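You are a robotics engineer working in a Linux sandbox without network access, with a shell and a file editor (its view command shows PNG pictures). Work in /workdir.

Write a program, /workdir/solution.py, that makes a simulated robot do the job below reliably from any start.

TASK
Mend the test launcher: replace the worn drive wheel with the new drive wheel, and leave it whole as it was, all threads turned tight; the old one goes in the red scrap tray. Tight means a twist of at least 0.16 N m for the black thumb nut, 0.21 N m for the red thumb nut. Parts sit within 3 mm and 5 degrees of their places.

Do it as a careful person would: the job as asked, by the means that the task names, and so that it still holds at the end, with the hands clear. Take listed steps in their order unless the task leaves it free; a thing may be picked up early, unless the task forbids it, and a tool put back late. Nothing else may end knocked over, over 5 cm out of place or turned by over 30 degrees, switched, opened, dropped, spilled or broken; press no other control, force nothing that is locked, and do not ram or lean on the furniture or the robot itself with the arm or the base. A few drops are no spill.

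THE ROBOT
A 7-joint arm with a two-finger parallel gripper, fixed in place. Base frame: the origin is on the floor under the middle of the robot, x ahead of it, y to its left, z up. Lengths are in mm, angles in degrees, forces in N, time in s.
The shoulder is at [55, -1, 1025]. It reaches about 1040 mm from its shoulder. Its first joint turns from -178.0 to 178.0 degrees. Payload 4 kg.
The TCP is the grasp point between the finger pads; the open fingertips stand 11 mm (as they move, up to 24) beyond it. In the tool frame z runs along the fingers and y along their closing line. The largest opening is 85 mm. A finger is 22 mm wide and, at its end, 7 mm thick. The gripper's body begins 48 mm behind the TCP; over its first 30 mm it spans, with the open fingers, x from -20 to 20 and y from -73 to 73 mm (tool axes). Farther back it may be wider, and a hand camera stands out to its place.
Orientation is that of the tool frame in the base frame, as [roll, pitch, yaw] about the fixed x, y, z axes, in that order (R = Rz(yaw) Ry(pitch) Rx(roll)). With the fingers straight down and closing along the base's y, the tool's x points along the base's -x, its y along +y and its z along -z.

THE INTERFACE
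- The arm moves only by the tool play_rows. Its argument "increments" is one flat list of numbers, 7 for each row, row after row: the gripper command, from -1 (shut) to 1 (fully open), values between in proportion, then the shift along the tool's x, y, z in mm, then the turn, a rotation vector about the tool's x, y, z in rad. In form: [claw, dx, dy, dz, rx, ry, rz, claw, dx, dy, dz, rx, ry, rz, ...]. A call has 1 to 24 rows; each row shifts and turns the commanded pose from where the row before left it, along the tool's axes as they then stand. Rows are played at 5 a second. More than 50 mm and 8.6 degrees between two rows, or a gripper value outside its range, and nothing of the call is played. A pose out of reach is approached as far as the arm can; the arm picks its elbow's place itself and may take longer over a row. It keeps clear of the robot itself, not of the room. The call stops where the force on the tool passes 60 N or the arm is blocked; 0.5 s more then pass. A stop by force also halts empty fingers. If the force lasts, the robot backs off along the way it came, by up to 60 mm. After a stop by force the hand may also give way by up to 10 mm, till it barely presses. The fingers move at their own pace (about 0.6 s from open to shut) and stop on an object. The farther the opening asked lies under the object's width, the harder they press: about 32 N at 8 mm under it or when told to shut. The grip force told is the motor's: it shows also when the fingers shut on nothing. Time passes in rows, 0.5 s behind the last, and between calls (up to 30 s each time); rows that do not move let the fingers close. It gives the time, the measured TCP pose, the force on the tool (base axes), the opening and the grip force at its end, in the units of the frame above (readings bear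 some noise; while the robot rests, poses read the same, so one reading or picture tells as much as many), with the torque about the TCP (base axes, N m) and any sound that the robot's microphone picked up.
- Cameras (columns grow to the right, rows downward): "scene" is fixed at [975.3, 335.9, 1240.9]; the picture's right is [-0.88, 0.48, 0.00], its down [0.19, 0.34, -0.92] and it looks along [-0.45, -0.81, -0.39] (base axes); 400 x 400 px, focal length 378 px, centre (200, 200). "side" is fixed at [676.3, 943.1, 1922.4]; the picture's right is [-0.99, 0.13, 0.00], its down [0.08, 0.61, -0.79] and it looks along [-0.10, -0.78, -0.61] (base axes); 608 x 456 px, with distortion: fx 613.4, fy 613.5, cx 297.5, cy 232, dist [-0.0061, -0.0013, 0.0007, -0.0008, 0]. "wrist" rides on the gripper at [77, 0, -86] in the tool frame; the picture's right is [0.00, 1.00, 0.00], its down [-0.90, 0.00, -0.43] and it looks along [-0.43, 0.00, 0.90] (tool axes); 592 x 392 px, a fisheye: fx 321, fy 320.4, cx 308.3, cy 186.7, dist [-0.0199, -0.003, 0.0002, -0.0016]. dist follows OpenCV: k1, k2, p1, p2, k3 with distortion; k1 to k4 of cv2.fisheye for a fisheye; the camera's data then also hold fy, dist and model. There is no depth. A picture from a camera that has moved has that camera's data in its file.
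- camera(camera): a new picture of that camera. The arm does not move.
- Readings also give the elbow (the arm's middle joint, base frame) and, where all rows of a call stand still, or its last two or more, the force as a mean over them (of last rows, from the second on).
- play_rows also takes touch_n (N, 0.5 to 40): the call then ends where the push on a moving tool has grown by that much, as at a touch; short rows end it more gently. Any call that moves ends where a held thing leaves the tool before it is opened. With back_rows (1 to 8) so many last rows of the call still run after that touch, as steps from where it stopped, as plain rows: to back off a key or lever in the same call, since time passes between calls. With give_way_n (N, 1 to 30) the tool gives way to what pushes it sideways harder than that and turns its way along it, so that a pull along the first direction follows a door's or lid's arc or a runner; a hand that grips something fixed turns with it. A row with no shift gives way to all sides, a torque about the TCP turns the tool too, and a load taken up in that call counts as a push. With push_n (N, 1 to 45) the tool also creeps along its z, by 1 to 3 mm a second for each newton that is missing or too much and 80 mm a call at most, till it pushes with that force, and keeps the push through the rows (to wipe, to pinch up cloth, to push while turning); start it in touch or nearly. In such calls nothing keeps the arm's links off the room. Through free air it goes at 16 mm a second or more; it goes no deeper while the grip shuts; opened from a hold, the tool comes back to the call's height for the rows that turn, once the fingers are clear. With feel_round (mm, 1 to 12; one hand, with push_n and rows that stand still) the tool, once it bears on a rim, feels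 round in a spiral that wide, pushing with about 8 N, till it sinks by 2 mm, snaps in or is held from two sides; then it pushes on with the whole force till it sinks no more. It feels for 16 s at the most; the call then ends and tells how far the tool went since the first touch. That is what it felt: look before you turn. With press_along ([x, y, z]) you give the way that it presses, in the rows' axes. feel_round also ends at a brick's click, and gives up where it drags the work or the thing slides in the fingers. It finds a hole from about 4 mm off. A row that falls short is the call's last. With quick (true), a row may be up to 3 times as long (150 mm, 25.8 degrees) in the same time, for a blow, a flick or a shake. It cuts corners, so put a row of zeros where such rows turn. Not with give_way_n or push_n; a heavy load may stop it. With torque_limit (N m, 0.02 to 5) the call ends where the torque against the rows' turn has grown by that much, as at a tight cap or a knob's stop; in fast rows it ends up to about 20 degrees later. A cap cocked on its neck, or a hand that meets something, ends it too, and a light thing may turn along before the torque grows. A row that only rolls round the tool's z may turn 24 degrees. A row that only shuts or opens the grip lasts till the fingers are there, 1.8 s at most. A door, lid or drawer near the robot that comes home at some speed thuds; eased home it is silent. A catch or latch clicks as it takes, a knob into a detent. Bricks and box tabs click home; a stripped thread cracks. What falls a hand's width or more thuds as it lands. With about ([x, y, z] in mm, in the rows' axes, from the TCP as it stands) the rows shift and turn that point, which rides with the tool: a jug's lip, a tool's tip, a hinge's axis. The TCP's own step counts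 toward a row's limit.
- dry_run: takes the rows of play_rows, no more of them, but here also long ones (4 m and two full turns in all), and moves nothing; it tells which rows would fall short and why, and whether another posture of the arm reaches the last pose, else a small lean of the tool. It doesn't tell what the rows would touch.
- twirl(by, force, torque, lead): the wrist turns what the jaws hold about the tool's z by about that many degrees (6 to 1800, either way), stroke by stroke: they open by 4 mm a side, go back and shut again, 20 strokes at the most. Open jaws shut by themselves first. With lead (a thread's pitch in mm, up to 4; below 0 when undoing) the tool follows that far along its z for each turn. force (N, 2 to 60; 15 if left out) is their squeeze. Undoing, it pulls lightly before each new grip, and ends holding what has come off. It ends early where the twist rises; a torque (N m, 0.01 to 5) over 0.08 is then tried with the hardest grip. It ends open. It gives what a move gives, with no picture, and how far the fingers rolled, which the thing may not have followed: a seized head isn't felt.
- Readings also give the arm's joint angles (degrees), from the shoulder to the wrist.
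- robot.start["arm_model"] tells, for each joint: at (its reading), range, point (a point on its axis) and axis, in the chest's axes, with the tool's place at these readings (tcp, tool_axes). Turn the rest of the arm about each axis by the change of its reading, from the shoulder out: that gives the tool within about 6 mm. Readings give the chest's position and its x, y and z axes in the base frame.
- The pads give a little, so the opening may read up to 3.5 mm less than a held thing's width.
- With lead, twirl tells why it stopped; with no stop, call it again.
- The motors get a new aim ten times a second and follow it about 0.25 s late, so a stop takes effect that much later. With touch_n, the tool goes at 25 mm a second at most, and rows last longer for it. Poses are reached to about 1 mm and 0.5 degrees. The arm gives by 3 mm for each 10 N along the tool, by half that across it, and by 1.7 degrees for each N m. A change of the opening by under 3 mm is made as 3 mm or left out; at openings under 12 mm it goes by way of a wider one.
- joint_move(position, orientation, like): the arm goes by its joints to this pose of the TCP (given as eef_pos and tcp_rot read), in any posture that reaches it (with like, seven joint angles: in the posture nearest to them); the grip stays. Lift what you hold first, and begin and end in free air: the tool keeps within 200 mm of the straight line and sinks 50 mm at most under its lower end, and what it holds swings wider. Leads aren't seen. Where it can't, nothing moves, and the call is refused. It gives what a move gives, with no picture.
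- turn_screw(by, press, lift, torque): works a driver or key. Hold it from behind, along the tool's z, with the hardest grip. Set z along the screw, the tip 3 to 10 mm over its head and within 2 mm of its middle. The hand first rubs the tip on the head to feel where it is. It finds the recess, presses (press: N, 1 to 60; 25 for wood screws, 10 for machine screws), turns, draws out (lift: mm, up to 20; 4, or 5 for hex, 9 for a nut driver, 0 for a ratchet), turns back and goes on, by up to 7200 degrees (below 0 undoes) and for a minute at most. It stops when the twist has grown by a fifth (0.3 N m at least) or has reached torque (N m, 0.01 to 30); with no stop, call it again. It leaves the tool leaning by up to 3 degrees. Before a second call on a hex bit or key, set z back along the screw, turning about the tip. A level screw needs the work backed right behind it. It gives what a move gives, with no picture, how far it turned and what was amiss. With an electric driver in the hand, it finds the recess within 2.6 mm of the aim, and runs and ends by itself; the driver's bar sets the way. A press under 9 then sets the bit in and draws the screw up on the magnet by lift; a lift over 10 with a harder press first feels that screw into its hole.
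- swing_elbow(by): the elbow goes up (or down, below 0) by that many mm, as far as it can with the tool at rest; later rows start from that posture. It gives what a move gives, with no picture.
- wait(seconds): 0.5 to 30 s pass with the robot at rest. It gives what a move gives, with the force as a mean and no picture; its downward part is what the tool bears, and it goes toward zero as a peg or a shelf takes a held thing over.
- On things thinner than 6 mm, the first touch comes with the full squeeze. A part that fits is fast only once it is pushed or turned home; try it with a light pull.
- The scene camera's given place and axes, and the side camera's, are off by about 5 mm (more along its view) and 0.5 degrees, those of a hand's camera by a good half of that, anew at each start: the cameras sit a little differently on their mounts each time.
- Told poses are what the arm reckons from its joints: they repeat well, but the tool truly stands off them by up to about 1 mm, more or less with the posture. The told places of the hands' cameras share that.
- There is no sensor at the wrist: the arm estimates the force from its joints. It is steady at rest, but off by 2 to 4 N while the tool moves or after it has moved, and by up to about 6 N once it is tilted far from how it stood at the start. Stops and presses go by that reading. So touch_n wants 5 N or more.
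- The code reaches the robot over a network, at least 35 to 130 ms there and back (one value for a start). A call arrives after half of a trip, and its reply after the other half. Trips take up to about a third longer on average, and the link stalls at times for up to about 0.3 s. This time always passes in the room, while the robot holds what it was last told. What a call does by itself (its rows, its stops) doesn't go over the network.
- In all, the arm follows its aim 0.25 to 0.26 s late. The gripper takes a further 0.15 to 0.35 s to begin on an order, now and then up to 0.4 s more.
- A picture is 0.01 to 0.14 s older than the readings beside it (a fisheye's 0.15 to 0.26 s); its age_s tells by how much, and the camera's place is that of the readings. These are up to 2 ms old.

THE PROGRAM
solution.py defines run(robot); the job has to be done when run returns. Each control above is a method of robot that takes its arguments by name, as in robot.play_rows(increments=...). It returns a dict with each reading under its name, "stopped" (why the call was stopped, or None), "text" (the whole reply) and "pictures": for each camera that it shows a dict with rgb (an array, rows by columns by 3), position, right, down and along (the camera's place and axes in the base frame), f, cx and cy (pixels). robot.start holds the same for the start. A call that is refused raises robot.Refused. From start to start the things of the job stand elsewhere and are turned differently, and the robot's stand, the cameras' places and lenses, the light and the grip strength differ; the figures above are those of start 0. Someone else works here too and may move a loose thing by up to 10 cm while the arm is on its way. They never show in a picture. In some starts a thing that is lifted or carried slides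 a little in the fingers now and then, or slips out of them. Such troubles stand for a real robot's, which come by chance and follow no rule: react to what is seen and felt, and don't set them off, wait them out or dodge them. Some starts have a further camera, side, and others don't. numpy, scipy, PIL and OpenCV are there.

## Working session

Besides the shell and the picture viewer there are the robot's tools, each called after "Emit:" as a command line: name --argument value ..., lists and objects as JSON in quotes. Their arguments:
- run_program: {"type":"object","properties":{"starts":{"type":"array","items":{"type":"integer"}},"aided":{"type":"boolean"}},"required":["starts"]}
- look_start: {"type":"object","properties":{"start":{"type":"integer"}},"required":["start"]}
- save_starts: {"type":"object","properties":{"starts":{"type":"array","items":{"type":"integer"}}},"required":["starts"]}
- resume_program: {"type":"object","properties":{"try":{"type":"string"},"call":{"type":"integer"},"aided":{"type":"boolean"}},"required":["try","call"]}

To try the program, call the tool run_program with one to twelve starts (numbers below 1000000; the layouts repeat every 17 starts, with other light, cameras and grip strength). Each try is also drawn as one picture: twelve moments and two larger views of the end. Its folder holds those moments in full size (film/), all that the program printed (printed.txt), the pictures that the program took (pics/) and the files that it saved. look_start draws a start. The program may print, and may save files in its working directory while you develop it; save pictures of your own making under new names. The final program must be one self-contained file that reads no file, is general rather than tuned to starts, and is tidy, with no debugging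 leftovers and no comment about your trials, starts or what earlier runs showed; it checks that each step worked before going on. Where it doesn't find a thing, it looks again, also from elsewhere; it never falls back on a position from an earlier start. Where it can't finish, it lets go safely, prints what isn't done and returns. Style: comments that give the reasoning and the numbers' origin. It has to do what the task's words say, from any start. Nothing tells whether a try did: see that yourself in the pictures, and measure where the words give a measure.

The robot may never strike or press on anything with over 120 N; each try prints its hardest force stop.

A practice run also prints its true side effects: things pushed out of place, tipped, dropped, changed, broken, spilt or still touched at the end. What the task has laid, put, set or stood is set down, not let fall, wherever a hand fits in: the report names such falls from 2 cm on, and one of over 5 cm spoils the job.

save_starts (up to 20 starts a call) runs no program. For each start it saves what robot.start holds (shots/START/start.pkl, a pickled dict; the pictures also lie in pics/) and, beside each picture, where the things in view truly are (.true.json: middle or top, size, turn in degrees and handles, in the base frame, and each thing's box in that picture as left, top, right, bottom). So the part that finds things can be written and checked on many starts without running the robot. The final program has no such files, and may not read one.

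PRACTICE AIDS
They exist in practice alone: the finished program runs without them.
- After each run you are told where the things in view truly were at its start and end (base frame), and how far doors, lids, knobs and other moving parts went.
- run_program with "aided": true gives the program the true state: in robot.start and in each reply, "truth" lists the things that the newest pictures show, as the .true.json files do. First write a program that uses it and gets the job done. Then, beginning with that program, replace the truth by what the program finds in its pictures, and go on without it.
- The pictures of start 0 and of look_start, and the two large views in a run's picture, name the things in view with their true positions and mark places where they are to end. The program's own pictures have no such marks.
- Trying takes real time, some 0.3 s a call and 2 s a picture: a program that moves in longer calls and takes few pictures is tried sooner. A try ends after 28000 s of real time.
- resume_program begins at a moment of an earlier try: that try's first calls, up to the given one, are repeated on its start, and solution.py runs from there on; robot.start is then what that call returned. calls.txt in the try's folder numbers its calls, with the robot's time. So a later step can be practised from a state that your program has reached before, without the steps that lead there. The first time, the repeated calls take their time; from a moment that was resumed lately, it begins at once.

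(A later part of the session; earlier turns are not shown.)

```bash
cd /workdir && cat p1.py
```

```text
"""Mend the test launcher: swap its worn drive wheel for the new one.

The red nuts, the guard and the worn wheel's black nut come off and wait on the
table. The worn wheel is set down in the scrap tray, the new one goes onto its
shaft, and the other parts go back on in reverse order and are turned tight.

Lengths are in mm, angles in degrees, places in the base frame. The parts' sizes
were measured on the parts; every place is found anew with the cameras.
"""
import itertools
from dataclasses import dataclass, replace

import cv2
import numpy as np
from scipy.optimize import least_squares
from scipy.spatial.transform import Rotation

UP = np.array([0.0, 0.0, 1.0])


class Unfinished(Exception):
    """The job cannot go on."""


class Setback(Unfinished):
    """A step went wrong in a way that a fresh look and a fresh grip may cure."""


def turned(yaw):
    return Rotation.from_euler("z", yaw, degrees=True).as_matrix()


def wrap(angle, period=360.0):
    return (angle + period / 2) % period - period / 2


def apart(a, b):
    """Distance in plan."""
    return np.linalg.norm((np.asarray(a) - b)[..., :2], axis=-1)


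def at_level(point, level):
    return np.array([point[0], point[1], level], float)


def plan_grid(middle, reach, cell):
    steps = np.arange(-int(reach / cell), int(reach / cell) + 1) * cell
    x, y = np.meshgrid(steps, steps)
    return np.dstack([x, y, 0 * x]) + middle


# ------------------------------------------------------------------ the parts

@dataclass(frozen=True)
class Shape:
    """A level, rounded rectangle, placed from the middle of a part's top face."""
    length: float
    width: float
    corner: float = 0.0
    along: float = 0.0
    rise: float = 0.0

    def distance(self, points):
        """Distance in plan from the outline, below 0 inside."""
        a = np.abs(points[..., 0] - self.along) - self.length / 2 + self.corner
        b = np.abs(points[..., 1]) - self.width / 2 + self.corner
        outside = np.hypot(np.maximum(a, 0), np.maximum(b, 0))
        return outside + np.minimum(np.maximum(a, b), 0) - self.corner

    def outline(self):
        """Points along the outline and the outward direction at each."""
        half = np.array([self.length, self.width, 0]) / 2 - [self.corner, self.corner, 0]
        points, normals = [], []
        if self.corner:
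            normals = [turned(a)[:, 0] for a in np.arange(5, 360, 10)]
            points = [np.sign(n) * half + self.corner * n for n in normals]
        for axis, side in itertools.product((0, 1), (-1, 1)):
            normal, count = side * np.eye(3)[axis], int(half[1 - axis] / 2)
            for k in (np.arange(count) + 0.5) * 2 / max(count, 1) - 1:
                points.append(normal * (half + self.corner) + k * half * np.eye(3)[1 - axis])
                normals.append(normal)
        return np.array(points) + [self.along, 0, self.rise], np.array(normals)


def disc(diameter, along=0.0, rise=0.0):
    return Shape(diameter, diameter, diameter / 2, along, rise)


@dataclass(frozen=True)
class Kind:
    colour: str
    face: Shape          # the top face
    marks: tuple         # bores, hub or handle: outlines of other colours on it
    height: float        # from the foot to the top face
    girth: float = 0.0   # width between the fingers
    gape: float = 0.0    # opening on the way in
    bite: float = 0.0    # how far the fingertips reach below the top face
    threaded: bool = False

    @property
    def round(self):
        return self.face.length == self.face.width

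    @property
    def pinned(self):
        """Its look on the launcher, where the studs fill the guard's holes."""
        return replace(self, marks=self.marks[:1])

    @property
    def crown(self):
        """How far the part stands above its top face."""
        return max([0.0] + [mark.rise for mark in self.marks])


# The launcher: x runs along it from its middle, heights count from the table.
STUD_X, SHAFT_X = 100.0, 41.0
STUD_TOP, SHAFT_TOP = 129.0, 97.0
WHEEL_TOP, BLACK_NUT_TOP, GUARD_TOP, RED_NUT_TOP = 85.0, 100.0, 116.0, 131.0
DECK = Kind(None, Shape(230, 110), (), 55.0)
TABS = Kind(None, Shape(274, 24), (), 5.0)
POST = Kind(None, disc(14), (), STUD_TOP)
SHAFT = Kind(None, disc(12), (), SHAFT_TOP)
PITCH = 1.25  # M8, right-handed
THREAD = 7.8  # a loose nut rests this far above its seat: 6.0 to 6.4 turns

# The bites leave the fingertips 3 to 5 mm above what the part stands on.
RED_NUT = Kind("red", disc(29.6), (disc(8.6),), 15.0, 29.6, 46.0, 12.0, threaded=True)
BLACK_NUT = Kind("black", disc(29.6), (disc(8.6),), 15.0, 29.6, 46.0, 12.0, threaded=True)
WHEEL = Kind("orange", disc(58), (disc(36),), 22.0, 58.0, 76.0, 16.5)
WORN_WHEEL = Kind("brown", disc(58), (disc(36),), 22.0, 58.0, 76.0, 16.5)
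GUARD = Kind("yellow", Shape(228, 42),
             (Shape(49, 13, rise=16.0), disc(9.4, -STUD_X), disc(9.4, STUD_X)),
             8.0, 14.0, 40.0, -3.0)
TRAY = Kind("red", Shape(130, 100, 11), (), 30.0)
TRAY_WALL, TRAY_FLOOR = 5.0, 4.0
# The guard as it looks while the red nuts hold it down: the launcher's signature.
CLOSED_GUARD = Kind("yellow", GUARD.face,
                    (GUARD.marks[0], disc(29.6, -STUD_X, 15.0), disc(29.6, STUD_X, 15.0)), 8.0)


@dataclass(eq=False)
class Part:
    name: str
    kind: Kind
    top: np.ndarray = None  # middle of the top face; None while it is not known
    yaw: float = 0.0

    def distance(self, points, shape=None):
        return (shape or self.kind.face).distance((points - self.top) @ turned(self.yaw))

    def hull(self, margin=0.0):
        """Points round the part's top and foot, and across its underside."""
        points, normals = self.kind.face.outline()
        rim, foot = points + margin * normals, self.kind.height * UP
        return self.top + np.vstack([rim, rim - foot, rim / 2 - foot]) @ turned(self.yaw).T


# --------------------------------------------------------------------- seeing

@dataclass
class Sighting:
    top: np.ndarray
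    yaw: float
    edges: float   # how clearly the weakest of its outlines shows, 0 to 1
    colour: float  # share of the face that has the right colour

    @property
    def sure(self):
        """Good colour makes up for faint edges (black in shade), and the reverse (glare)."""
        return self.edges > 0.22 and self.edges + self.colour / 2 > 0.66


class View:
    """A picture with its camera. mount corrects the camera's told place and axes."""

    def __init__(self, picture, mount=np.zeros(6)):
        self.picture = picture
        self.focal = np.array([picture["f"], picture.get("fy", picture["f"])], float)
        self.middle = np.array([picture["cx"], picture["cy"]], float)
        self.dist = np.array(picture.get("dist", np.zeros(4)), float)
        self.remount(mount)
        rgb = cv2.GaussianBlur(np.asarray(picture["rgb"], np.float32) / 255, (0, 0), 0.7)
        # The root lifts the shadows, where a black nut's bore would else hardly show.
        self.lab = cv2.cvtColor(rgb**0.6, cv2.COLOR_RGB2Lab)
        self.colours = self.classify(rgb)
        self.open = np.ones(rgb.shape[:2], np.float32)

    @staticmethod
    def classify(rgb):
        """Masks by hue and saturation, which shade and exposure change least."""
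        hue, sat, value = cv2.split(cv2.cvtColor(rgb, cv2.COLOR_RGB2HSV))
        hue = wrap(hue - 120) + 120
        # Near black, grain makes up hue and saturation. So the dull green of the table is told
        # from a shaded black nut by its excess of green: about 0.11 against 0.01.
        excess = rgb @ np.float32([-1, 2, -1]) / (rgb.sum(axis=2) + 0.08)
        masks = {
            "red": (hue > -20) & (hue < 13) & (sat > 0.28),
            "orange": (hue > 13) & (hue < 35) & (sat > 0.55),
            "brown": (hue > 5) & (hue < 40) & (sat > 0.15) & (sat < 0.55),
            "yellow": (hue > 35) & (hue < 60) & (sat > 0.4),
            "green": (hue > 85) & (hue < 178) & (excess > 0.045),
            "blue": (hue > 185) & (hue < 235) & (sat > 0.15),
            "black": (excess < 0.06) & (sat * value < 0.2 * value + 0.015) & (value < 0.5),
        }
        return {name: mask.astype(np.float32) for name, mask in masks.items()}

    def remount(self, mount):
        told = np.array([self.picture[k] for k in ("right", "down", "along")], float).T
        self.origin = np.array(self.picture["position"], float) + told @ mount[:3]
        self.axes = told @ Rotation.from_rotvec(mount[3:]).as_matrix()

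    def project(self, points):
        q = (np.asarray(points, float) - self.origin) @ self.axes
        off, k = np.hypot(q[..., 0], q[..., 1]) + 1e-9, self.dist
        # Past 1.3 rad off the axis nothing is in a picture, and the lens models fold back.
        t = np.minimum(np.arctan2(off, q[..., 2]), 1.3)
        if self.picture.get("model") == "fisheye":
            radius = t * (1 + k[0] * t**2 + k[1] * t**4 + k[2] * t**6 + k[3] * t**8)
        else:
            t = np.minimum(np.tan(t), 1.2)
            radius = t * (1 + k[0] * t**2 + k[1] * t**4)
        return self.middle + self.focal * q[..., :2] * (radius / off)[..., None]

    def sample(self, image, points):
        """The image at a two-dimensional array of points; 0 outside the picture."""
        return cv2.remap(image, self.project(points).astype(np.float32), None, cv2.INTER_LINEAR)

    def behind(self, bodies):
        """What is left of the open picture beside these convex bodies."""
        mask = self.open.copy()
        for points in bodies:
            hull = cv2.convexHull(np.round(self.project(points)).astype(np.int32))
            cv2.fillConvexPoly(mask, hull, 0.0)
            cv2.polylines(mask, [hull], True, 0.0, 3)
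        return mask

    def search(self, kind, near, reach, most=4):
        """Rough matches at near's level, best first, as (score, top, yaw).

        The score is how much more of the kind's colour lies on its face than in a
        band round it. Both must be half in view at least.
        """
        cell, band = (kind.face.width / 12, kind.face.width / 4) if kind.round else (6.0, 14.0)
        half = np.hypot(kind.face.length, kind.face.width) / 2 + band
        ground = plan_grid(near, reach + half, cell)
        seen = self.sample(self.open, ground)
        tinted = self.sample(self.colours[kind.colour], ground) * seen

        def share(region):
            kernel = region.astype(np.float32) / region.sum()
            in_view = cv2.filter2D(seen, -1, kernel)
            return np.where(in_view > 0.5, cv2.filter2D(tinted, -1, kernel) / (in_view + 1e-6), np.nan)

        scores, yaws = [], [0.0] if kind.round else np.arange(0.0, 180.0, 6.0)
        for yaw in yaws:
            local = plan_grid(np.zeros(3), half, cell) @ turned(yaw)
            edge = kind.face.distance(local)
            face = np.all([edge < 0] + [mark.distance(local) > 0 for mark in kind.marks], axis=0)
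            scores.append(np.nan_to_num(share(face) - share((edge > 0) & (edge < band))))
        score, found = np.max(scores, axis=0) * (apart(ground, near) <= reach), []
        while len(found) < most and score.max() > 0.25:
            i, j = np.unravel_index(score.argmax(), score.shape)
            found.append((score[i, j], ground[i, j], yaws[np.argmax([s[i, j] for s in scores])]))
            score[apart(ground, ground[i, j]) < 0.6 * kind.face.width] = 0
        return found

    def edges(self, kind, tops, axes, gap):
        """How clearly each outline of the kind shows, for each of many poses.

        Colours are compared gap mm to both sides of the outline, less their change
        along it. The measure levels off, so that one harsh shadow cannot outweigh
        a whole faint rim. Outlines that are mostly hidden give nan.
        """
        strengths = []
        for shape in (kind.face, *kind.marks):
            points, normals = (np.einsum("kij,nj->kni", axes, a) for a in shape.outline())
            points = points + tops[:, None]
            across, along = (
                np.linalg.norm(self.sample(self.lab, points + gap * way)
                               - self.sample(self.lab, points - gap * way), axis=-1)
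                for way in (normals, np.cross(axes[:, None, :, 2], normals)))
            step = np.maximum(across - along, 0)
            seen = self.sample(self.open, points + gap * normals)
            mean = (seen * step / (step + 8)).sum(1) / (seen.sum(1) + 1e-6)
            strengths.append(np.where(seen.mean(1) > 0.25, mean, np.nan))
        return np.array(strengths)

    def fit(self, kind, top, yaw=0.0, span=6.0, depth=0.0):
        """Move the kind's outlines onto the picture's edges, on ever finer grids.

        span is how far off top may be in plan, depth how far along the line of sight.
        """
        pixel = np.linalg.norm(top - self.origin) / self.focal[0]
        sight = (top - self.origin) / abs(top[2] - self.origin[2])
        lever = np.radians(kind.face.length / 2)
        step = span / 4
        for wide in (4, 2, 1, 1, 1, 1):
            line, few = np.arange(-wide, wide + 1) * step, np.arange(-1, 2) * step
            x, y, z, spin = np.array(list(itertools.product(
                line, line, few * 3 * depth / span if depth else [0.0],
                [0.0] if kind.round else few * 1.5 / lever))).T
            tops = top + np.c_[x, y, 0 * x] + z[:, None] * sight
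            axes = Rotation.from_euler("z", (yaw + spin)[:, None], degrees=True).as_matrix()
            strengths = self.edges(kind, tops, axes, max(0.8 * step, 1.2 * pixel))
            best = np.argmax(np.nansum(strengths, axis=0))
            top, yaw, step = tops[best], yaw + spin[best], step * 0.55
        clear = strengths[:, best]
        weakest = 0.0 if np.isnan(clear[0]) else np.nanmin(clear)
        return Sighting(top, yaw, weakest, self.tint(kind, top, yaw))

    def share(self, colour, top, yaw, local):
        """How many of these points about a part, as far as they are in view, have the colour."""
        points = (top + local @ turned(yaw).T)[None]
        seen = self.sample(self.open, points)
        return (self.sample(self.colours[colour], points) * seen).sum() / (seen.sum() + 1e-6)

    def tint(self, kind, top, yaw=0.0):
        local = plan_grid(np.zeros(3), kind.face.length / 2, kind.face.width / 20)
        face = np.all([kind.face.distance(local) < -1]
                      + [mark.distance(local) > 1 for mark in kind.marks], axis=0)
        return self.share(kind.colour, top, yaw, local[face])

    def ground(self, colour, kind, seen):
        """How much of the ground round a sighting has the colour."""
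        points, normals = kind.face.outline()
        return self.share(colour, seen.top, seen.yaw, points + 7 * normals - kind.height / 2 * UP)

    def find(self, kind, near, reach, depth=0.0):
        """The sure sightings of a kind of part at near's level."""
        fits = (self.fit(kind, top, yaw, 8.0, depth) for _, top, yaw in self.search(kind, near, reach))
        return [sighting for sighting in fits if sighting.sure]

    def launchers(self, levels):
        """Rough matches of the closed guard at any of these levels, best first."""
        found = []
        for level in levels:
            ahead = self.axes[:, 2] * (level - self.origin[2]) / self.axes[2, 2]
            found += self.search(CLOSED_GUARD, self.origin + ahead, 500.0, 2)
        return sorted(found, key=lambda match: -match[0])
```

```bash
cd /workdir && sed -n 1,430p p2.py
```

```text
# -------------------------------------------------------------------- the arm

SHOULDER = np.array([60.0, 0.0, 1025.0])  # on the first joint's axis (arm_model)
WRIST_BACK = 309.5   # from the TCP to the wrist's bending joint (arm_model)
WRIST_REACH = 727.0  # the stretched arm's 735 mm, less a margin
SWING = 135.0        # the yaw keeps this near to the arm's bearing: clear of the last joint's stops
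LOOK_DOWN = 25.0     # the lean at which the hand camera looks straight down
STROKE = 190.0       # eight rows just under the 24 degrees that a row may roll


def tool_axes(yaw, lean=0.0):
    """Fingers down, the camera toward yaw; lean tips the fingers toward the camera's side."""
    return turned(yaw) @ Rotation.from_euler("XY", [180, lean], degrees=True).as_matrix()


def bearing(point):
    return np.degrees(np.arctan2(point[1] - SHOULDER[1], point[0] - SHOULDER[0]))


def ceiling(point, axes):
    """The highest level that the TCP reaches over a point."""
    wrist = point - WRIST_BACK * axes[:, 2]
    spare = WRIST_REACH**2 - apart(wrist, SHOULDER)**2
    return SHOULDER[2] + np.sqrt(spare) + WRIST_BACK * axes[2, 2] if spare > 0 else -np.inf


def fingertip(opening):
    """How far the tips stand beyond the TCP: 11 mm open, 24 shut, on links of 57.5 mm."""
    return np.sqrt(57.5**2 - (opening / 2 - 5.5)**2) - 33.0


def strokes_for(travel):
    """How many whole strokes it takes to move a nut this far along its thread."""
    return int(max(travel, 0) / PITCH * 360 / STROKE)


def prism(x_from, x_to, section):
    """Points about 6 mm apart on the sides of a prism along the tool's x."""
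    section = np.array(section, float)
    ring = np.vstack([np.linspace(a, b, int(np.linalg.norm(b - a) / 6) + 2)
                      for a, b in zip(section, np.roll(section, 1, axis=0))])
    return np.array([(x, *yz) for x in np.linspace(x_from, x_to, int((x_to - x_from) / 6) + 2) for yz in ring])


def fingers(opening):
    """Pads, knuckles, links and palm in the tool frame, traced in the hand camera's picture."""
    y, z = opening / 2, fingertip(opening)
    half = [prism(-11, 11, [(y, z), (y + 7, z), (y + 13, z - 35), (y, z - 38)]),
            prism(-14, 14, [(y + 2, z - 35), (y + 14, z - 33), (y + 32, z - 47), (y + 32, z - 57), (y + 2, z - 53)]),
            prism(-20, 20, [(y + 1, z - 41), (y + 14, z - 41), (20, -77), (6, -77)]),
            prism(-12, 12, [(y + 19, z - 51), (y + 32, z - 47), (73, -72), (60, -90), (30, -80)])]
    palm = prism(-33, 33, [(-40, -72), (40, -72), (40, -100), (-40, -100)])
    return half + [body * [1, -1, 1] for body in half] + [palm]


def hand(opening):
    """Points on the whole hand: fingers, camera and wrist, the last two drawn generously."""
    camera = prism(33, 105, [(-48, -72), (48, -72), (48, -130), (-48, -130)])
    wrist = prism(-48, 48, [(-48, -130), (48, -130), (48, -300), (-48, -300)])
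    return np.vstack(fingers(opening) + [camera, wrist[::5]])


class Arm:
    """Turns places into rows. Rows count from the commanded pose, so that is kept here."""

    def __init__(self, robot):
        self.robot = robot
        self.reading = robot.start
        self.gap = 85.0  # the opening asked for
        self.resume()

    @property
    def tcp(self):
        return np.array(self.reading["eef_pos"], float)

    @property
    def axes(self):
        return Rotation.from_euler("xyz", self.reading["tcp_rot"], degrees=True).as_matrix()

    @property
    def opening(self):
        return self.reading["opening"]

    def resume(self):
        """After a stop the robot goes on from the measured pose."""
        self.aim, self.aim_axes = self.tcp, self.axes
        ahead = bearing(self.aim)
        self.yaw = ahead + wrap(np.degrees(np.arctan2(self.axes[0, 1], -self.axes[1, 1])) - ahead)
        self.lean = np.degrees(np.arcsin(self.axes[2, 0]))

    def row(self, shift=(0, 0, 0), turn=(0, 0, 0)):
        return [self.gap / 42.5 - 1, *shift, *turn]

    def play(self, rows, **options):
        """Play rows; tell why they were stopped, if they were."""
        for first in range(0, len(rows), 24):
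            numbers = [float(number) for row in rows[first:first + 24] for number in row]
            self.reading = self.robot.play_rows(increments=numbers, **options)
            if self.reading["stopped"]:
                self.resume()
                return self.reading["stopped"]
        return None

    def go(self, point, yaw=None, lean=None, step=34.0, level=False, **options):
        """A straight move, or a level one at the point's height, that dips where the reach asks for it."""
        yaw = self.yaw if yaw is None else yaw
        lean = self.lean if lean is None else lean
        count = 1 + int(max(np.linalg.norm(point - self.aim) / step,
                            np.hypot(yaw - self.yaw, lean - self.lean) / 7.5))
        start = at_level(self.aim, point[2]) if level else self.aim
        rows = []
        for *place, self.yaw, self.lean in np.linspace(
                [*start, self.yaw, self.lean], [*point, yaw, lean], count + 1)[1:]:
            axes = tool_axes(self.yaw, self.lean)
            height = np.clip(min(place[2], ceiling(place, axes)), self.aim[2] - step, self.aim[2] + step)
            place = at_level(place, height)
            turn = Rotation.from_matrix(self.aim_axes.T @ axes).as_rotvec()
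            rows.append(self.row(self.aim_axes.T @ (place - self.aim), turn))
            self.aim, self.aim_axes = place, axes
        return self.play(rows, **options)

    def move(self, point, yaw=None, lean=None, **options):
        """A move that should meet nothing."""
        stopped = self.go(point, yaw, lean, **options)
        if stopped:
            raise Setback(stopped)
        if np.linalg.norm(self.tcp - self.aim) > 8:
            self.resume()
            raise Setback("the arm fell short")

    def centre(self, point):
        """Work off the millimetre by which friction in the joints leaves the tool off its aim."""
        for _ in range(4):
            miss = at_level(point - self.tcp, 0)
            if np.linalg.norm(miss) < 0.3:
                return
            self.move(self.aim + 0.7 * miss)

    def feel_down(self, level):
        """Go down at 10 mm/s; tell whether something stopped the tool above that level."""
        return self.go(at_level(self.aim, level), step=2.0, touch_n=7) is not None

    def jaws(self, gap):
        self.gap = gap
        self.play([self.row()])

    def stroke(self, way, let_go=True):
        """Grip a nut and turn it, following its thread (way 1 tightens); open and turn back."""
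        roll = np.array([0, 0, way * np.radians(STROKE) / 8])
        lead = way * PITCH * STROKE / 360
        self.gap = 0.0
        rows = [self.row()] + [self.row((0, 0, lead / 8), roll)] * 8
        self.aim = self.aim - lead * UP
        if let_go:
            self.gap = 42.0
            rows += [self.row()] + [self.row(turn=-roll)] * 8
        else:
            self.yaw -= way * STROKE
            self.aim_axes = tool_axes(self.yaw)
        # Well above the noise of the torque reading, and below where the pads slip.
        return self.play(rows, **({"torque_limit": 0.45} if way > 0 else {}))

    def twirl(self, **options):
        self.reading = self.robot.twirl(**options)
        self.gap = self.opening
        self.resume()
        return self.reading["stopped"] or ""

    def swing_to(self, point, lean):
        """By the joints into the plain posture: elbow up, no joint twisted."""
        yaw = bearing(point)
        self.reading = self.robot.joint_move(
            position=[float(v) for v in point], like=[float(yaw), 20, 0, 70, 0, 60, 0],
            orientation=Rotation.from_matrix(tool_axes(yaw, lean)).as_euler("xyz", degrees=True).tolist())
        self.resume()

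    def picture(self):
        # A picture is up to 0.26 s old, so the arm first stands still for longer than that.
        self.play([self.row()] * 2)
        return self.robot.camera(camera="wrist")["pictures"]["wrist"]


# ------------------------------------------------------------------ the table

class Table:
    """A plan of the table: where it has been seen bare, and how high the rest may stand."""

    CELL = 4.0
    TALLEST = 280.0  # a little over the leaflets that stand on it

    def __init__(self, middle):
        self.points = plan_grid(middle, 560.0, self.CELL)
        self.bare = np.zeros(self.points.shape[:2], bool)

    @property
    def level(self):
        return self.points[0, 0, 2]

    def note(self, view, things):
        """Take in what a view from above shows between the known things."""
        steep = apart(self.points, view.origin) < 1.4 * (view.origin[2] - self.level)
        seen = steep & (view.sample(view.behind([thing.hull(3.0) for thing in things]), self.points) > 0.99)
        self.bare[seen] = view.sample(view.colours["green"], self.points)[seen] > 0.5

    def room(self, mask):
        """For each cell, the distance to the nearest one outside the mask."""
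        return cv2.distanceTransform(mask.astype(np.uint8), cv2.DIST_L2, 5) * self.CELL

    def covered(self, things, margin):
        return np.any([thing.distance(self.points) < margin for thing in things], axis=0)

    def tops(self, things, margin=0.0):
        """The levels of the known things, each widened by the margin."""
        tops = np.full(self.bare.shape, self.level)
        for thing in things:
            for shape in (thing.kind.face, *thing.kind.marks):
                edge, top = thing.distance(self.points, shape), thing.top[2] + shape.rise
                if thing.kind is TRAY:
                    top = np.where(edge < -TRAY_WALL - margin, self.level, top)
                tops = np.where(edge < margin, np.maximum(tops, top), tops)
        return tops

    def heights(self, things, margin, slope, aside=()):
        """Levels to stay above. What is neither bare nor known rises at slope from its edge."""
        unknown = ~self.bare & ~self.covered([*things, *aside], 14.0)
        unknown = cv2.morphologyEx(unknown.astype(np.uint8), cv2.MORPH_OPEN, np.ones((3, 3), np.uint8))
        depth = self.room(unknown) - self.room(unknown == 0) + margin
        return np.maximum(self.tops(things, margin), self.level + np.minimum(slope * depth, self.TALLEST))

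    def at(self, plan, points):
        cells = np.round((points - self.points[0, 0])[..., :2] / self.CELL).astype(int)
        cells = np.clip(cells, 0, len(plan) - 1)
        return plan[cells[..., 1], cells[..., 0]]

    def spot(self, part, things):
        """A place for the part: bare all round, near by and well within reach."""
        room = self.room(self.bare & ~self.covered(things, 0.0))
        half = (part.kind.face.length - part.kind.face.width / 2) / 2 * (not part.kind.round)
        spare = np.min([self.at(room, self.points + x * turned(part.yaw)[:, 0])
                        for x in np.linspace(-half, half, 9)], axis=0) - part.kind.face.width / 2
        # With 45 mm to spare the open fingers fit on any side; 15 mm will do on some.
        reach = apart(self.points, SHOULDER)
        cost = apart(self.points, part.top) + 0.5 * reach + 12 * np.maximum(45 - spare, 0)
        cost[(spare < 15) | (reach < 330) | (reach > 670)] = np.inf
        if np.isinf(cost.min()):
            raise Setback("no bare place on the table")
        return self.points.reshape(-1, 3)[cost.argmin()] + part.kind.height * UP


# -------------------------------------------------------------------- the job

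# Places to look from: along and across the launcher, and the camera's turn from facing it.
LOOKOUTS = ((170, -30, 0), (-170, -30, 0), (0, -30, 0),
            (-170, -60, -60), (0, 60, 0), (170, -60, 60), (0, -120, 0))
HOVER = 45.0   # over a grip: the camera sees the whole part, and near enough for 0.3 mm
TIGHT = 0.4    # N m: twice what is asked, for the reading is only good to 0.1
ATTEMPTS = 8


class Job:
    def __init__(self, robot):
        self.robot = robot
        self.arm = Arm(robot)
        self.mount = np.zeros(6)
        self.table = None
        self.middle, self.yaw = None, 0.0  # the launcher's foot; its x runs along yaw
        self.frame = []                    # its fixed bodies
        self.seats = {}                    # where each of its parts belongs
        self.held, self.hold, self.hold_yaw = None, None, 0.0
        self.regripped = set()             # parts taken anew because they looked askew
        self.guard = Part("guard", GUARD)
        self.red_nuts = [Part("red nut", RED_NUT) for _ in range(2)]
        self.black_nuts = [Part("black nut", BLACK_NUT) for _ in range(2)]
        self.wheels = [Part("wheel", WHEEL) for _ in range(2)]
        self.new_wheel = Part("new wheel", WHEEL)
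        self.tray = Part("scrap tray", TRAY)

    # ---- what is known

    def on_launcher(self, x, y, height):
        return self.middle + turned(self.yaw) @ [x, y, height]

    def place_launcher(self, middle, yaw):
        """Lay out the whole launcher. Its y is made to point away from the robot."""
        self.middle, ahead = middle, bearing(middle) - 90
        self.yaw = ahead + wrap(yaw - ahead, 180)
        self.seats = {self.guard: self.on_launcher(0, 0, GUARD_TOP)}
        bodies = [(DECK, 0), (TABS, 0)]
        for i, side in enumerate((-1, 1)):
            self.seats[self.red_nuts[i]] = self.on_launcher(side * STUD_X, 0, RED_NUT_TOP)
            self.seats[self.black_nuts[i]] = self.on_launcher(side * SHAFT_X, 0, BLACK_NUT_TOP)
            self.seats[self.wheels[i]] = self.on_launcher(side * SHAFT_X, 0, WHEEL_TOP)
            bodies += [(POST, side * STUD_X), (SHAFT, side * SHAFT_X)]
        self.frame = [Part("launcher", kind, self.on_launcher(x, 0, kind.height), self.yaw) for kind, x in bodies]
        for part, seat in self.seats.items():
            part.top, part.yaw = seat, self.yaw
        self.table = Table(middle)

    def things(self, but=None):
        """All that stands at a known place."""
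        parts = [self.guard, *self.red_nuts, *self.black_nuts, *self.wheels, self.new_wheel, self.tray]
        return self.frame + [p for p in parts if p.top is not None and p not in (but, self.held)]

    def on_pin(self, part):
        return part in self.seats and apart(part.top, self.seats[part]) < 3 and part.top[2] > self.seats[part][2] - 3

    def perch(self, part):
        """The level of a part's top, were it to stand on the end of its pin."""
        return self.table.level + (STUD_TOP if part.kind in (GUARD, RED_NUT) else SHAFT_TOP) + part.kind.height

    def holding(self):
        """Whether a part is in the jaws. One that has slipped out is marked as lost."""
        if self.held and self.arm.opening < self.held.kind.girth - 6:
            self.held.top, self.held = None, None
        return self.held is not None

    def check_hold(self):
        if not self.holding():
            raise Setback("the part slipped out")

    def carried(self):
        """The held part, where the hand now has it."""
        return Part(self.held.name, self.held.kind,
                    self.arm.tcp + self.arm.axes @ self.hold, self.arm.yaw + self.hold_yaw)

    # ---- looking

    def look(self, at_held=False):
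        """A picture from the hand, less the fingers and, unless it is the subject, what they hold."""
        view = View(self.arm.picture(), self.mount)
        view.open = view.behind([self.arm.tcp + body @ self.arm.axes.T for body in fingers(self.arm.opening)])
        if self.table and not at_held:
            view.open = view.behind([self.carried().hull(3.0)] if self.held else [])
            self.table.note(view, self.things())
        return view

    def look_from(self, x, y, turn):
        """Look down from above all that stands on the table."""
        point = self.on_launcher(x, y, Table.TALLEST + 25)
        self.arm.move(at_level(self.arm.aim, max(point[2], self.arm.aim[2])))
        self.open_if_empty()
        self.arm.move(point, self.yaw + 90 - turn, LOOK_DOWN, level=True)
        return self.look()

    def find_launcher(self):
        """The fixed cameras give its bearing; the hand camera finds it from above."""
        usual = 750.0 + GUARD_TOP  # a bench's usual height is enough for a bearing
        matches = [match for name, picture in self.robot.start["pictures"].items() if name != "wrist"
                   for match in View(picture).launchers([usual])]
        ahead = bearing(max(matches, key=lambda match: match[0])[1] if matches else self.arm.tcp)
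        for aside, lean in ((0, 40), (25, 40), (-25, 40), (0, 25), (50, 50)):
            # As high and as near to the robot as the arm is at rest.
            self.arm.swing_to(at_level(SHOULDER + 400 * turned(ahead + aside)[:, 0], 1110), lean)
            view = self.look()
            for _, top, yaw in view.launchers(usual + np.arange(-120, 121, 30))[:4]:
                seen = view.fit(CLOSED_GUARD, top, yaw, span=10, depth=20)
                if seen.sure:
                    return self.place_launcher(seen.top - GUARD_TOP * UP, seen.yaw)
        raise Unfinished("the launcher is not to be seen")

    def touch(self, top, doubt):
        """Feel with the shut fingertips for the level of a nut's top."""
        self.arm.jaws(0.0)
        tips = fingertip(0.0)
        self.arm.move(top + (tips + doubt) * UP, lean=0.0)
        touched = self.arm.feel_down(top[2] + tips - doubt)
        level = self.arm.tcp[2] - tips
        self.arm.move(self.arm.aim + 20 * UP)
        self.arm.jaws(85.0)
        if not touched:
            raise Setback("the fingertips met no nut")
        return level

    def measure_launcher(self):
        """Place the launcher to half a millimetre, and learn how the hand camera truly sits.

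        A touch gives the level. Each red nut is then seen from three sides: the camera's
        error turns with the hand while the nut stays, so the two can be told apart.
        """
        overviews = [self.look_from(*lookout) for lookout in LOOKOUTS[:3]]
        seen = overviews[-1].fit(CLOSED_GUARD, self.guard.top, self.yaw, span=12, depth=20)
        if not seen.sure:
            raise Setback("the launcher is not where it seemed")
        self.place_launcher(seen.top - GUARD_TOP * UP, seen.yaw)
        studs = [nut.top for nut in self.red_nuts]
        self.arm.move(studs[0] + 90 * UP, self.yaw + 90, 0.0)
        level = self.touch(studs[0], 22.0)

        views = list(overviews)
        for stud, turns in zip(studs, ((0, -90, 90), (90, -90, 0))):
            for turn in turns:
                self.arm.move(at_level(stud, level + HOVER), bearing(stud) + turn, 0.0)
                views.append(self.look())
        sightings = []
        for view, (i, stud) in itertools.product(views, enumerate(studs)):
            if apart(stud, view.origin) < 0.8 * (view.origin[2] - level):
                seen = view.fit(RED_NUT, at_level(stud, level), span=12)
                sightings += [(view, i, view.project(seen.top))] * bool(seen.sure)

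        def misses(guess):
            # Weighted by what is to be expected: 0.5 px, and 3 mm and 0.3 degrees for the mount.
            pixels = []
            for view, i, pixel in sightings:
                view.remount(guess[:6])
                pixels += list(view.project(at_level(guess[6 + 2 * i:], level)) - pixel)
            return np.r_[np.array(pixels) / 0.5, guess[:3] / 3, guess[3:6] / 0.005]

        best = least_squares(misses, np.r_[np.zeros(6), studs[0][:2], studs[1][:2]],
                             loss="soft_l1", x_scale=[1] * 3 + [0.003] * 3 + [1] * 4).x
        span = best[8:] - best[6:8]
        if len(sightings) < 7 or abs(np.linalg.norm(span) - 2 * STUD_X) > 2:
            raise Setback("the views of the red nuts disagree")
        self.mount = best[:6]
        self.place_launcher(at_level(best[6:8] + span / 2, level - RED_NUT_TOP),
                            np.degrees(np.arctan2(span[1], span[0])))
        for view in views:
            view.remount(self.mount)
        for part in (self.new_wheel, self.tray):
            self.spot_in(overviews, part)
        for view in overviews:
            self.table.note(view, self.things())

    def spot_in(self, views, part):
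        """Search views for a part that lies on the table, on the launcher's deck or in the tray."""
        kind, found = part.kind, []
        others = self.things(but=part)
        tops = self.table.tops(others)
        for view in views:
```

```bash
cd /workdir && sed -n 430,850p p2.py; cat dev.py
```

```text
        for view in views:
            view.open = view.behind([other.hull(2.0) for other in others if other.kind.colour == kind.colour])
        grounds = [("green", 0.0)] + [("blue", DECK.height), ("red", TRAY_FLOOR)] * kind.round
        for view, (colour, height) in itertools.product(views, grounds):
            level = self.table.level + height
            near = at_level(view.origin, level + kind.height)
            # The ground tells a part from its likeness on a leaflet.
            found += [seen for seen in view.find(kind, near, 1.3 * (view.origin[2] - near[2]))
                      if abs(self.table.at(tops, seen.top) - level) < 6 and view.ground(colour, kind, seen) > 0.5]
        if found:
            seen = max(found, key=lambda seen: seen.edges + seen.colour / 2)
            part.top, part.yaw = seen.top, part.yaw + wrap(seen.yaw - part.yaw, 180)
        return bool(found)

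    def spot_on_pin(self, views, part):
        """Search along a part's own pin: what slips out over it drops back, or catches on it."""
        kind, seat = part.kind.pinned, self.seats[part]
        tops = seat + np.arange(0.0, self.perch(part) - seat[2] + 1)[:, None] * UP
        axes = np.array([turned(self.yaw)] * len(tops))
        top = tops[np.argmax(np.nansum([view.edges(kind, tops, axes, 1.5) for view in views], axis=(0, 1)))]
        fits = [view.fit(kind, top, self.yaw, span=3) for view in views]
        found = any(seen.sure and seen.colour > 0.7 for seen in fits)
        if found:
            part.top, part.yaw = top, self.yaw
        return found

    def locate(self, part):
        """Look for a part from above, and then from further places."""
        part.top, views = None, []
        for lookouts in (LOOKOUTS[:3], LOOKOUTS[3:]):
            views += [self.look_from(*lookout) for lookout in lookouts]
            if self.spot_in(views[-len(lookouts):], part):
                return
        if not (part in self.seats and self.spot_on_pin(views, part)):
            raise Setback(f"the {part.name} is not to be seen")

    def find_worn_wheel(self):
        """Tell the worn wheel by its brown, dull tyre; give its index."""
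        for turn in (0, 40, -40):
            self.travel(self.on_launcher(0, -40, 200), self.yaw + 90 + turn, 10.0)
            view = self.look()
            wear = [view.tint(WORN_WHEEL, wheel.top) - view.tint(WHEEL, wheel.top) for wheel in self.wheels]
            if max(wear) > 0 and min(wear) < -0.4:
                return int(np.argmax(wear))
        raise Unfinished("neither wheel looks worn beside the other")

    # ---- moving among things

    def open_if_empty(self):
        """Empty jaws open wide during the next move, so that they hide little from the camera."""
        if not self.held:
            self.arm.gap = 85.0

    def travel(self, point, yaw, lean):
        """Up, across and down to the point, or to as near above it as is clear."""
        arm = self.arm
        body = hand(arm.opening if self.held else 85.0)
        if self.held:
            body = np.vstack([body, (self.carried().hull() - arm.tcp) @ arm.axes])
        heights = self.table.heights(self.things(), 10.0, 2.5, [self.held] if self.held else [])
        clear = []
        for *place, turn, tilt in np.linspace([*arm.aim, arm.yaw, arm.lean], [*point, yaw, lean], 40):
            offsets = body @ tool_axes(turn, tilt).T
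            clear.append(np.max(self.table.at(heights, place + offsets) - offsets[:, 2]) + 15)
            if ceiling(place, tool_axes(turn, tilt)) < clear[-1] - 12:
                raise Setback("the arm cannot reach over what is in the way")
        level, last = max(clear), max(clear[-1], point[2])
        if level > arm.aim[2] + 1:
            arm.move(at_level(arm.aim, level))
        self.open_if_empty()
        arm.move(at_level(point, max(level, last)), yaw, lean, level=level > arm.aim[2])
        if arm.aim[2] > last + 1:
            arm.move(at_level(point, last))

    def stance(self, options, opening, part):
        """Of (cost, TCP, yaw, lean) choose what is in reach and leaves the hand most room."""
        # Each grade asks for more room, and takes unknown things to be steeper: from
        # a leaning leaflet (68 degrees) to a wall.
        grades = [self.table.heights(self.things(but=part), margin, slope, [part] * (part.top is not None))
                  for margin, slope in ((2, 2.5), (6, 4), (10, 8), (14, 30))]
        body, choices = hand(opening), []
        for cost, tcp, yaw, lean in options:
            yaw = bearing(tcp) + wrap(yaw - bearing(tcp))
            axes, points = tool_axes(yaw, lean), tcp + body @ tool_axes(yaw, lean).T
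            grade = sum(np.all(points[:, 2] > self.table.at(heights, points) - 1) for heights in grades)
            headroom = ceiling(tcp, axes) - self.table.level
            if grade and abs(yaw - bearing(tcp)) < SWING and ceiling(tcp, axes) > tcp[2] + HOVER + 10:
                cost += (60, 25, 8, 0)[grade - 1] + max(200 - headroom, 0) / 6 + abs(yaw - self.arm.yaw) / 40
                choices.append((cost, tcp, yaw, lean))
        if not choices:
            raise Setback(f"no room for the hand at the {part.name}")
        return min(choices, key=lambda choice: choice[0])[1:]

    def yaws(self, kind, yaw):
        """The hand's yaws for a part that lies at yaw."""
        return self.yaw + np.arange(0, 360, 15) if kind.round else (yaw, yaw + 180)

    @staticmethod
    def grip_point(part, yaw, lean):
        """Where the TCP goes so that the pads' ends take the part's sides."""
        kind = part.kind
        pad = (kind.bite + kind.crown) / 2  # from the tips to the middle of the patch that grips
        corner = 11 * abs(np.sin(np.radians(lean)))  # a leaning finger's corner dips by this
        patch = part.top + (pad - kind.bite + corner) * UP
        return patch - (fingertip(kind.girth) - pad) * tool_axes(yaw, lean)[:, 2]

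    def seize(self, part):
        """Get a part into the jaws, having seen it there a moment before."""
        for _ in range(4):
            if part.top is None:
                self.locate(part)
            if part.kind.threaded and self.on_pin(part):
                return self.unscrew(part)
            options = [(abs(lean), self.grip_point(part, yaw, lean), yaw, lean)
                       for yaw in self.yaws(part.kind, part.yaw) for lean in (0, 8, 15, 22, 30, -8, -15)]
            tcp, yaw, lean = self.stance(options, part.kind.gape, part)
            self.travel(tcp + HOVER * UP, yaw, lean)
            seen = self.look().fit(part.kind.pinned if self.on_pin(part) else part.kind, part.top, part.yaw, span=8)
            if not seen.sure:
                part.top = None
                continue
            shift = apart(seen.top, part.top)
            part.top, part.yaw = seen.top, seen.yaw
            if shift < 5:
                yaw = yaw if part.kind.round else yaw + wrap(part.yaw - yaw, 180)
                self.lower(self.grip_point(part, yaw, lean), yaw, part.kind.gape)
                return self.grip(part)
        raise Setback(f"the {part.name} is not where it was seen")

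    def lower(self, tcp, yaw, gape):
        """Lower the open fingers, feeling for what the pictures may have missed."""
        arm = self.arm
        arm.jaws(gape)
        arm.move(tcp + 26 * UP, yaw)
        arm.centre(tcp)
        arm.move(at_level(arm.aim, tcp[2]), step=4.0, touch_n=10)
        arm.centre(tcp)

    def pinch(self, part):
        """Shut the jaws, and tell by their opening that the part is between them."""
        arm = self.arm
        arm.jaws(0.0)
        # The pads give, so the opening reads up to 3.5 mm under the part's width.
        if not -4.5 < arm.opening - part.kind.girth < 2.5:
            arm.jaws(part.kind.gape)
            part.top = None
            raise Setback(f"the jaws did not shut on the {part.name}")

    def grip(self, part):
        """Take hold of a part, and note how it lies in the jaws."""
        arm = self.arm
        self.pinch(part)
        self.held = part
        self.hold = arm.axes.T @ (part.top - arm.tcp) * [1, 0, 1]  # the jaws centre it across
        self.hold_yaw = 180 * round((part.yaw - arm.yaw) / 180)

    def release(self):
        part, lying = self.held, self.carried()
        part.top, part.yaw, self.held = lying.top, lying.yaw, None
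        self.arm.jaws(part.kind.girth + 12)

    def surround(self, nut, yaw):
        """Bring the fingers straight down round a nut on its pin, and shut them on it."""
        tcp = self.grip_point(nut, yaw, 0)
        self.travel(tcp + HOVER * UP, yaw, 0.0)
        self.lower(tcp, yaw, nut.kind.gape)
        self.pinch(nut)

    def unscrew(self, nut):
        """Undo a nut until a light pull brings it up."""
        arm, loose = self.arm, self.seats[nut] + THREAD * UP
        first = bearing(loose) - STROKE / 2
        self.surround(nut, first)
        for strokes in (strokes_for(loose[2] - nut.top[2]) + 2, 2, 2, 3, 3):
            for count in range(strokes):
                stopped = arm.stroke(-1, let_go=count < strokes - 1)
                if stopped:
                    raise Setback(stopped)
            nut.top = at_level(loose, max(nut.top[2], loose[2]))
            self.grip(nut)
            rest = arm.aim
            if not arm.go(rest + 9 * UP, step=1.5, touch_n=10):
                return
            self.check_hold()
            self.held = None
            arm.move(rest)
            arm.jaws(42.0)
            arm.move(rest, first)
        raise Unfinished(f"the {nut.name} does not come off")

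    def take(self, part):
        """Pick a part up, from wherever it is."""
        self.seize(part)
        # Off a pin it comes slowly, so that a snag stops the arm and nothing is wrenched.
        rise = self.perch(part) + 6 - self.carried().top[2] if self.on_pin(part) else 8
        self.arm.move(self.arm.aim + max(rise, 1) * UP, step=4.0, touch_n=20)
        self.check_hold()

    def carry_over(self, tops, yaw, leans=(0,)):
        """Carry the held part over one of these places; give the TCP that sets it down there."""
        part, arm = self.held, self.arm
        yaws = self.yaws(part.kind, yaw - self.hold_yaw)
        options = []
        for (rank, top), turn, tilt in itertools.product(enumerate(tops), yaws, leans):
            lean = arm.lean + tilt
            dip = part.kind.face.length / 2 * np.sin(np.radians(abs(tilt)))
            cost = 3 * rank + 3 * abs(tilt) + 200 * (not part.kind.round and turn != yaws[0])
            options.append((cost, top + dip * UP - tool_axes(turn, lean) @ self.hold, turn, lean))
        tcp, turn, lean = self.stance(options, part.kind.girth + 12, part)
        self.travel(tcp + HOVER * UP, turn, lean)
        self.check_hold()
        return tcp

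    def set_down(self, tcp):
        """Lower the held part until what is under it bears it; then let go."""
        arm = self.arm
        arm.move(tcp + 32 * UP)
        touched = arm.go(tcp + 10 * UP, step=5.0, touch_n=8) or arm.feel_down(tcp[2] - 12)
        self.check_hold()
        if not touched or arm.tcp[2] > tcp[2] + 12:
            raise Setback("something else is where the part was to stand")
        self.release()

    def park(self, part):
        """Set the held part down on a bare piece of the table."""
        for _ in range(3):
            things = self.things()
            if part.kind.round and self.on_pin(self.guard):
                # The long guard is the hardest to find room for, so its place is kept free.
                things.append(Part("guard", GUARD, self.table.spot(self.guard, things), self.guard.yaw))
            lying = self.carried()
            top = self.table.spot(lying, things)
            tcp = self.carry_over([top], lying.yaw)
            self.look()
            lying.top = top
            if self.table.bare[lying.distance(self.table.points) < 8].mean() > 0.97:
                self.set_down(tcp)
                part.top = at_level(part.top, top[2])
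                return
        raise Setback("the table is not bare where it was")

    # ---- the steps

    def remove(self, part):
        self.take(part)
        self.park(part)

    def lay_in_tray(self):
        """Set the held wheel down in the tray, which is looked at once more on the way."""
        tray, height = self.tray, self.table.level + TRAY_FLOOR + self.held.kind.height
        for _ in range(3):
            if tray.top is None:
                self.locate(tray)
            places = [at_level(tray.top, height) + x * turned(tray.yaw)[:, 0] for x in (0, 15, -15)]
            tcp = self.carry_over(places, 0, (0, 7, 14, 21))
            seen = self.look().fit(TRAY, tray.top, tray.yaw, span=8)
            if seen.sure and apart(seen.top, tray.top) < 6:
                return self.set_down(tcp)
            tray.top, tray.yaw = (seen.top, seen.yaw) if seen.sure else (None, 0.0)
        raise Setback("the tray is not where it was seen")

    def in_tray(self, wheel):
        low = wheel.top[2] < self.table.level + TRAY_FLOOR + wheel.kind.height + 8
        return low and self.tray.top is not None and self.tray.distance(wheel.top) < -wheel.kind.girth / 2

    def scrap(self, wheel):
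        """Bring the worn wheel into the tray, and see that it lies there."""
        if wheel.top is None:
            self.locate(wheel)
        if not self.in_tray(wheel):
            self.take(wheel)
            self.lay_in_tray()
            self.travel(self.arm.aim + 60 * UP, self.arm.yaw, self.arm.lean)
            seen = self.look().fit(wheel.kind, wheel.top, span=10, depth=6)
            wheel.top = seen.top if seen.sure else None
            if not (seen.sure and self.in_tray(wheel)):
                raise Setback("the worn wheel is not seen in the tray")

    def check_lie(self):
        """See that the held part has not slid in the fingers; after one new grip, touch decides."""
        part, expected = self.held, self.carried()
        seen = self.look(at_held=True).fit(part.kind, expected.top, expected.yaw, span=6)
        if (seen.edges < 0.25 or apart(seen.top, expected.top) > 3) and part not in self.regripped:
            self.regripped.add(part)
            raise Setback(f"the {part.name} has shifted in the fingers")

    def put_on(self, part):
        """Put a part over its pin, down to its seat or, if it is a nut, to its thread."""
        arm = self.arm
        rest = self.seats[part] + THREAD * UP * part.kind.threaded
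        self.take(part)
        self.carry_over([rest], self.yaw)
        self.check_lie()
        tcp = rest - arm.aim_axes @ self.hold
        over = tcp + (self.perch(part) + 6 - rest[2]) * UP
        arm.move(over)
        arm.centre(over)
        for feel in (True, True, False):
            arm.feel_down(tcp[2] - 8)
            self.check_hold()
            above = self.carried().top[2] - rest[2]
            DEBUG("above", above)
            # Caught on the pin it stands 4 mm too high or more. Pressed, it may slide up in the pads.
            if -6 < above < 2.3:
                self.release()
                arm.resume()
                part.top, part.yaw = rest, self.yaw
                return
            if feel and above > 0:
                arm.play([arm.row()] * 5, push_n=8, feel_round=5, press_along=(-arm.axes[2]).tolist())
                arm.resume()
                arm.move(arm.aim + 1.5 * UP)
        arm.go(at_level(arm.aim, over[2]), step=4.0, touch_n=25)
        arm.resume()
        raise Setback(f"the {part.name} stops {above:.0f} mm off its place")

    def tighten(self, nut):
        """Run a nut down its thread; tell whether it came tight."""
        arm, seat = self.arm, self.seats[nut]
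        # Plain strokes are thrice as fast as twirl; they stop a turn short of the seat.
        strokes = strokes_for(nut.top[2] - seat[2]) - 1
        self.surround(nut, bearing(seat) + STROKE / 2 * (strokes > 0))
        for _ in range(strokes):
            if arm.stroke(1):
                break
        arm.jaws(42.0)
        arm.move(at_level(seat, arm.aim[2]), bearing(seat), 0.0)
        met = False
        for _ in range(8):
            again = met
            met = "rose" in arm.twirl(by=90 if again else 720, force=30, torque=TIGHT, lead=PITCH)
            DEBUG("twirl", arm.reading["stopped"], arm.reading.get("fingers rolled"), arm.reading.get("strokes"))
            # Tight is when a further go meets the torque within the wind-up of wrist and pads.
            if again and met and abs(arm.reading["fingers rolled"]) < 30:
                return True
        return False

    def fasten(self, nut):
        """Put a nut on, turn it tight, and feel that it sits as low as it should."""
        seat = self.seats[nut]
        if nut.top is None:
            self.locate(nut)
        if not self.on_pin(nut):
            self.put_on(nut)
        tight = self.tighten(nut)
        self.arm.move(self.arm.aim + 25 * UP, lean=0.0)
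        above = self.touch(seat, 12.0) - seat[2]
        DEBUG("nut above", above)
        if not tight or abs(above) > 1.5:
            nut.top = seat + max(above, 0) * UP
            self.take(nut)
            raise Setback(f"the {nut.name} did not come tight on its seat")
        nut.top = seat

    def persist(self, step, *parts):
        """Do a step; after a setback put down what is held and begin the step afresh."""
        for _ in range(ATTEMPTS):
            try:
                if self.holding():
                    self.park(self.held)
                return step(*parts)
            except Setback as setback:
                print(f"Trying again: {setback}.")
        raise Unfinished("it kept going wrong")

    def steps(self):
        """Do the job, naming each step before it begins."""
        yield "find the launcher, the new wheel and the tray"
        self.find_launcher()
        self.persist(self.measure_launcher)
        for part in (self.new_wheel, self.tray):
            if part.top is None:
                self.persist(self.locate, part)
        yield "take off the red nuts and the guard"
        for part in (*self.red_nuts, self.guard):
            self.persist(self.remove, part)
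        yield "take the worn wheel off and put it in the tray"
        side = self.persist(self.find_worn_wheel)
        worn, nut = self.wheels[side], self.black_nuts[side]
        worn.name, worn.kind = "worn wheel", WORN_WHEEL
        self.persist(self.remove, nut)
        self.persist(self.scrap, worn)
        yield "fit the new wheel and tighten the black nuts"
        self.seats[self.new_wheel] = self.seats.pop(worn)
        self.persist(self.put_on, self.new_wheel)
        for nut in (nut, self.black_nuts[1 - side]):
            self.persist(self.fasten, nut)
        yield "fit the guard and tighten the red nuts"
        self.persist(self.put_on, self.guard)
        for nut in self.red_nuts:
            self.persist(self.fasten, nut)

    def withdraw(self):
        """Leave nothing in the hand, and the hand clear of everything."""
        arm = self.arm
        if self.holding():
            try:
                self.park(self.held)
            except Unfinished:
                if self.holding():
                    arm.feel_down(self.table.level)
                    self.release()
        if self.table:
            arm.jaws(max(arm.gap, min(arm.opening + 10, 85.0)))
            arm.go(at_level(arm.aim, self.table.level + Table.TALLEST + 40))


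def run(robot):
    job, step = Job(robot), None
    try:
        for step in job.steps():
            print(f"Step: {step}.")
        print("Done: the new wheel is in, the launcher is whole and tight, the worn wheel is in the tray.")
    except (Unfinished, robot.Refused) as trouble:
        print(f"Not done: {step}, and all that follows it ({trouble}).")
    job.withdraw()


# ---- development wrapper
import sys as _sys, pickle as _pickle, traceback as _tb
_LOG = open('log.txt', 'w')
def DEBUG(*a):
    print('   ##', *[np.round(x, 2) if isinstance(x, (float, np.ndarray)) else x for x in a], file=_LOG, flush=True)
_run = run
class _Spy:
    def __init__(s, robot):
        s.r = robot; s.start = robot.start; s.Refused = robot.Refused; s.n = 0
    def __getattr__(s, name):
        f = getattr(s.r, name)
        def g(**kw):
            s.n += 1
            st = [x.name for x in _tb.extract_stack()[:-1] if x.name not in ('run', '<module>', 'play', 'steps', 'persist', '<listcomp>', '_look2', 'go', 'move', 'picture') and x.filename == __file__]
            r = f(**kw)
            k = {a: b for a, b in kw.items() if a not in ('increments', 'press_along', 'like', 'orientation')}
            if name == 'camera':
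                print(s.n, 'camera', '>'.join(st), file=_LOG, flush=True)
                if r.get('truth'): _pickle.dump(r['truth'], open('truth_%03d.pkl' % s.n, 'wb'))
            else:
                print(s.n, 't%.0f' % r['time_s'], '>'.join(st), len(kw.get('increments', [])) // 7 or name, k or '', 'p', r['eef_pos'], 'r', [round(x) for x in r['tcp_rot']], 'F', [round(x) for x in r['force']], 'T', r['wrist_torque'][2], 'el', [round(x) for x in r['elbow']], 'j', [round(x) for x in r['joint angles']], 'op', r['opening'], (r['stopped'] or '')[:110], ' '.join(l for l in r['text'].splitlines() if any(w in l for w in ('sound', 'heard', 'crack', 'thud', 'click'))), file=_LOG, flush=True)
            return r
        return g
_look, _fit = Job.look, View.fit
def _look2(self, *a, **k):
    v = _look(self, *a, **k); v.n = self.robot.n
    _pickle.dump({'mount': self.mount, 'open': np.packbits(v.open > 0.5), 'tcp': self.arm.tcp, 'axes': self.arm.axes, 'opening': self.arm.opening,
                  'middle': self.middle, 'yaw': self.yaw, 'bare': self.table and np.packbits(self.table.bare),
                  'things': [(p.name, p.top, p.yaw) for p in self.things()]}, open('look_%03d.pkl' % v.n, 'wb'))
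    return v
def _fit2(self, kind, top, yaw=0.0, span=6.0, depth=0.0):
    s = _fit(self, kind, top, yaw, span, depth)
    who = _tb.extract_stack()[-2].name
    if who not in ('<genexpr>', 'measure_launcher') or (s.sure and who == '<genexpr>'):
        DEBUG('fit', getattr(self, 'n', 0), who, kind.colour, kind.face.length, 'from', top, 'd', s.top - top, 'dyaw', float(s.yaw - yaw), 'e', float(s.edges), 'c', float(s.colour))
    return s
Job.look, View.fit = _look2, _fit2
def run(robot):
    import builtins
    def both(*a, **k):
        builtins.print(*a, **k)
        if 'file' not in k: builtins.print('>>>', *a, file=_LOG, flush=True)
    globals()['print'] = both
    np.set_printoptions(suppress=True, linewidth=200)
    _run(_Spy(robot))
```

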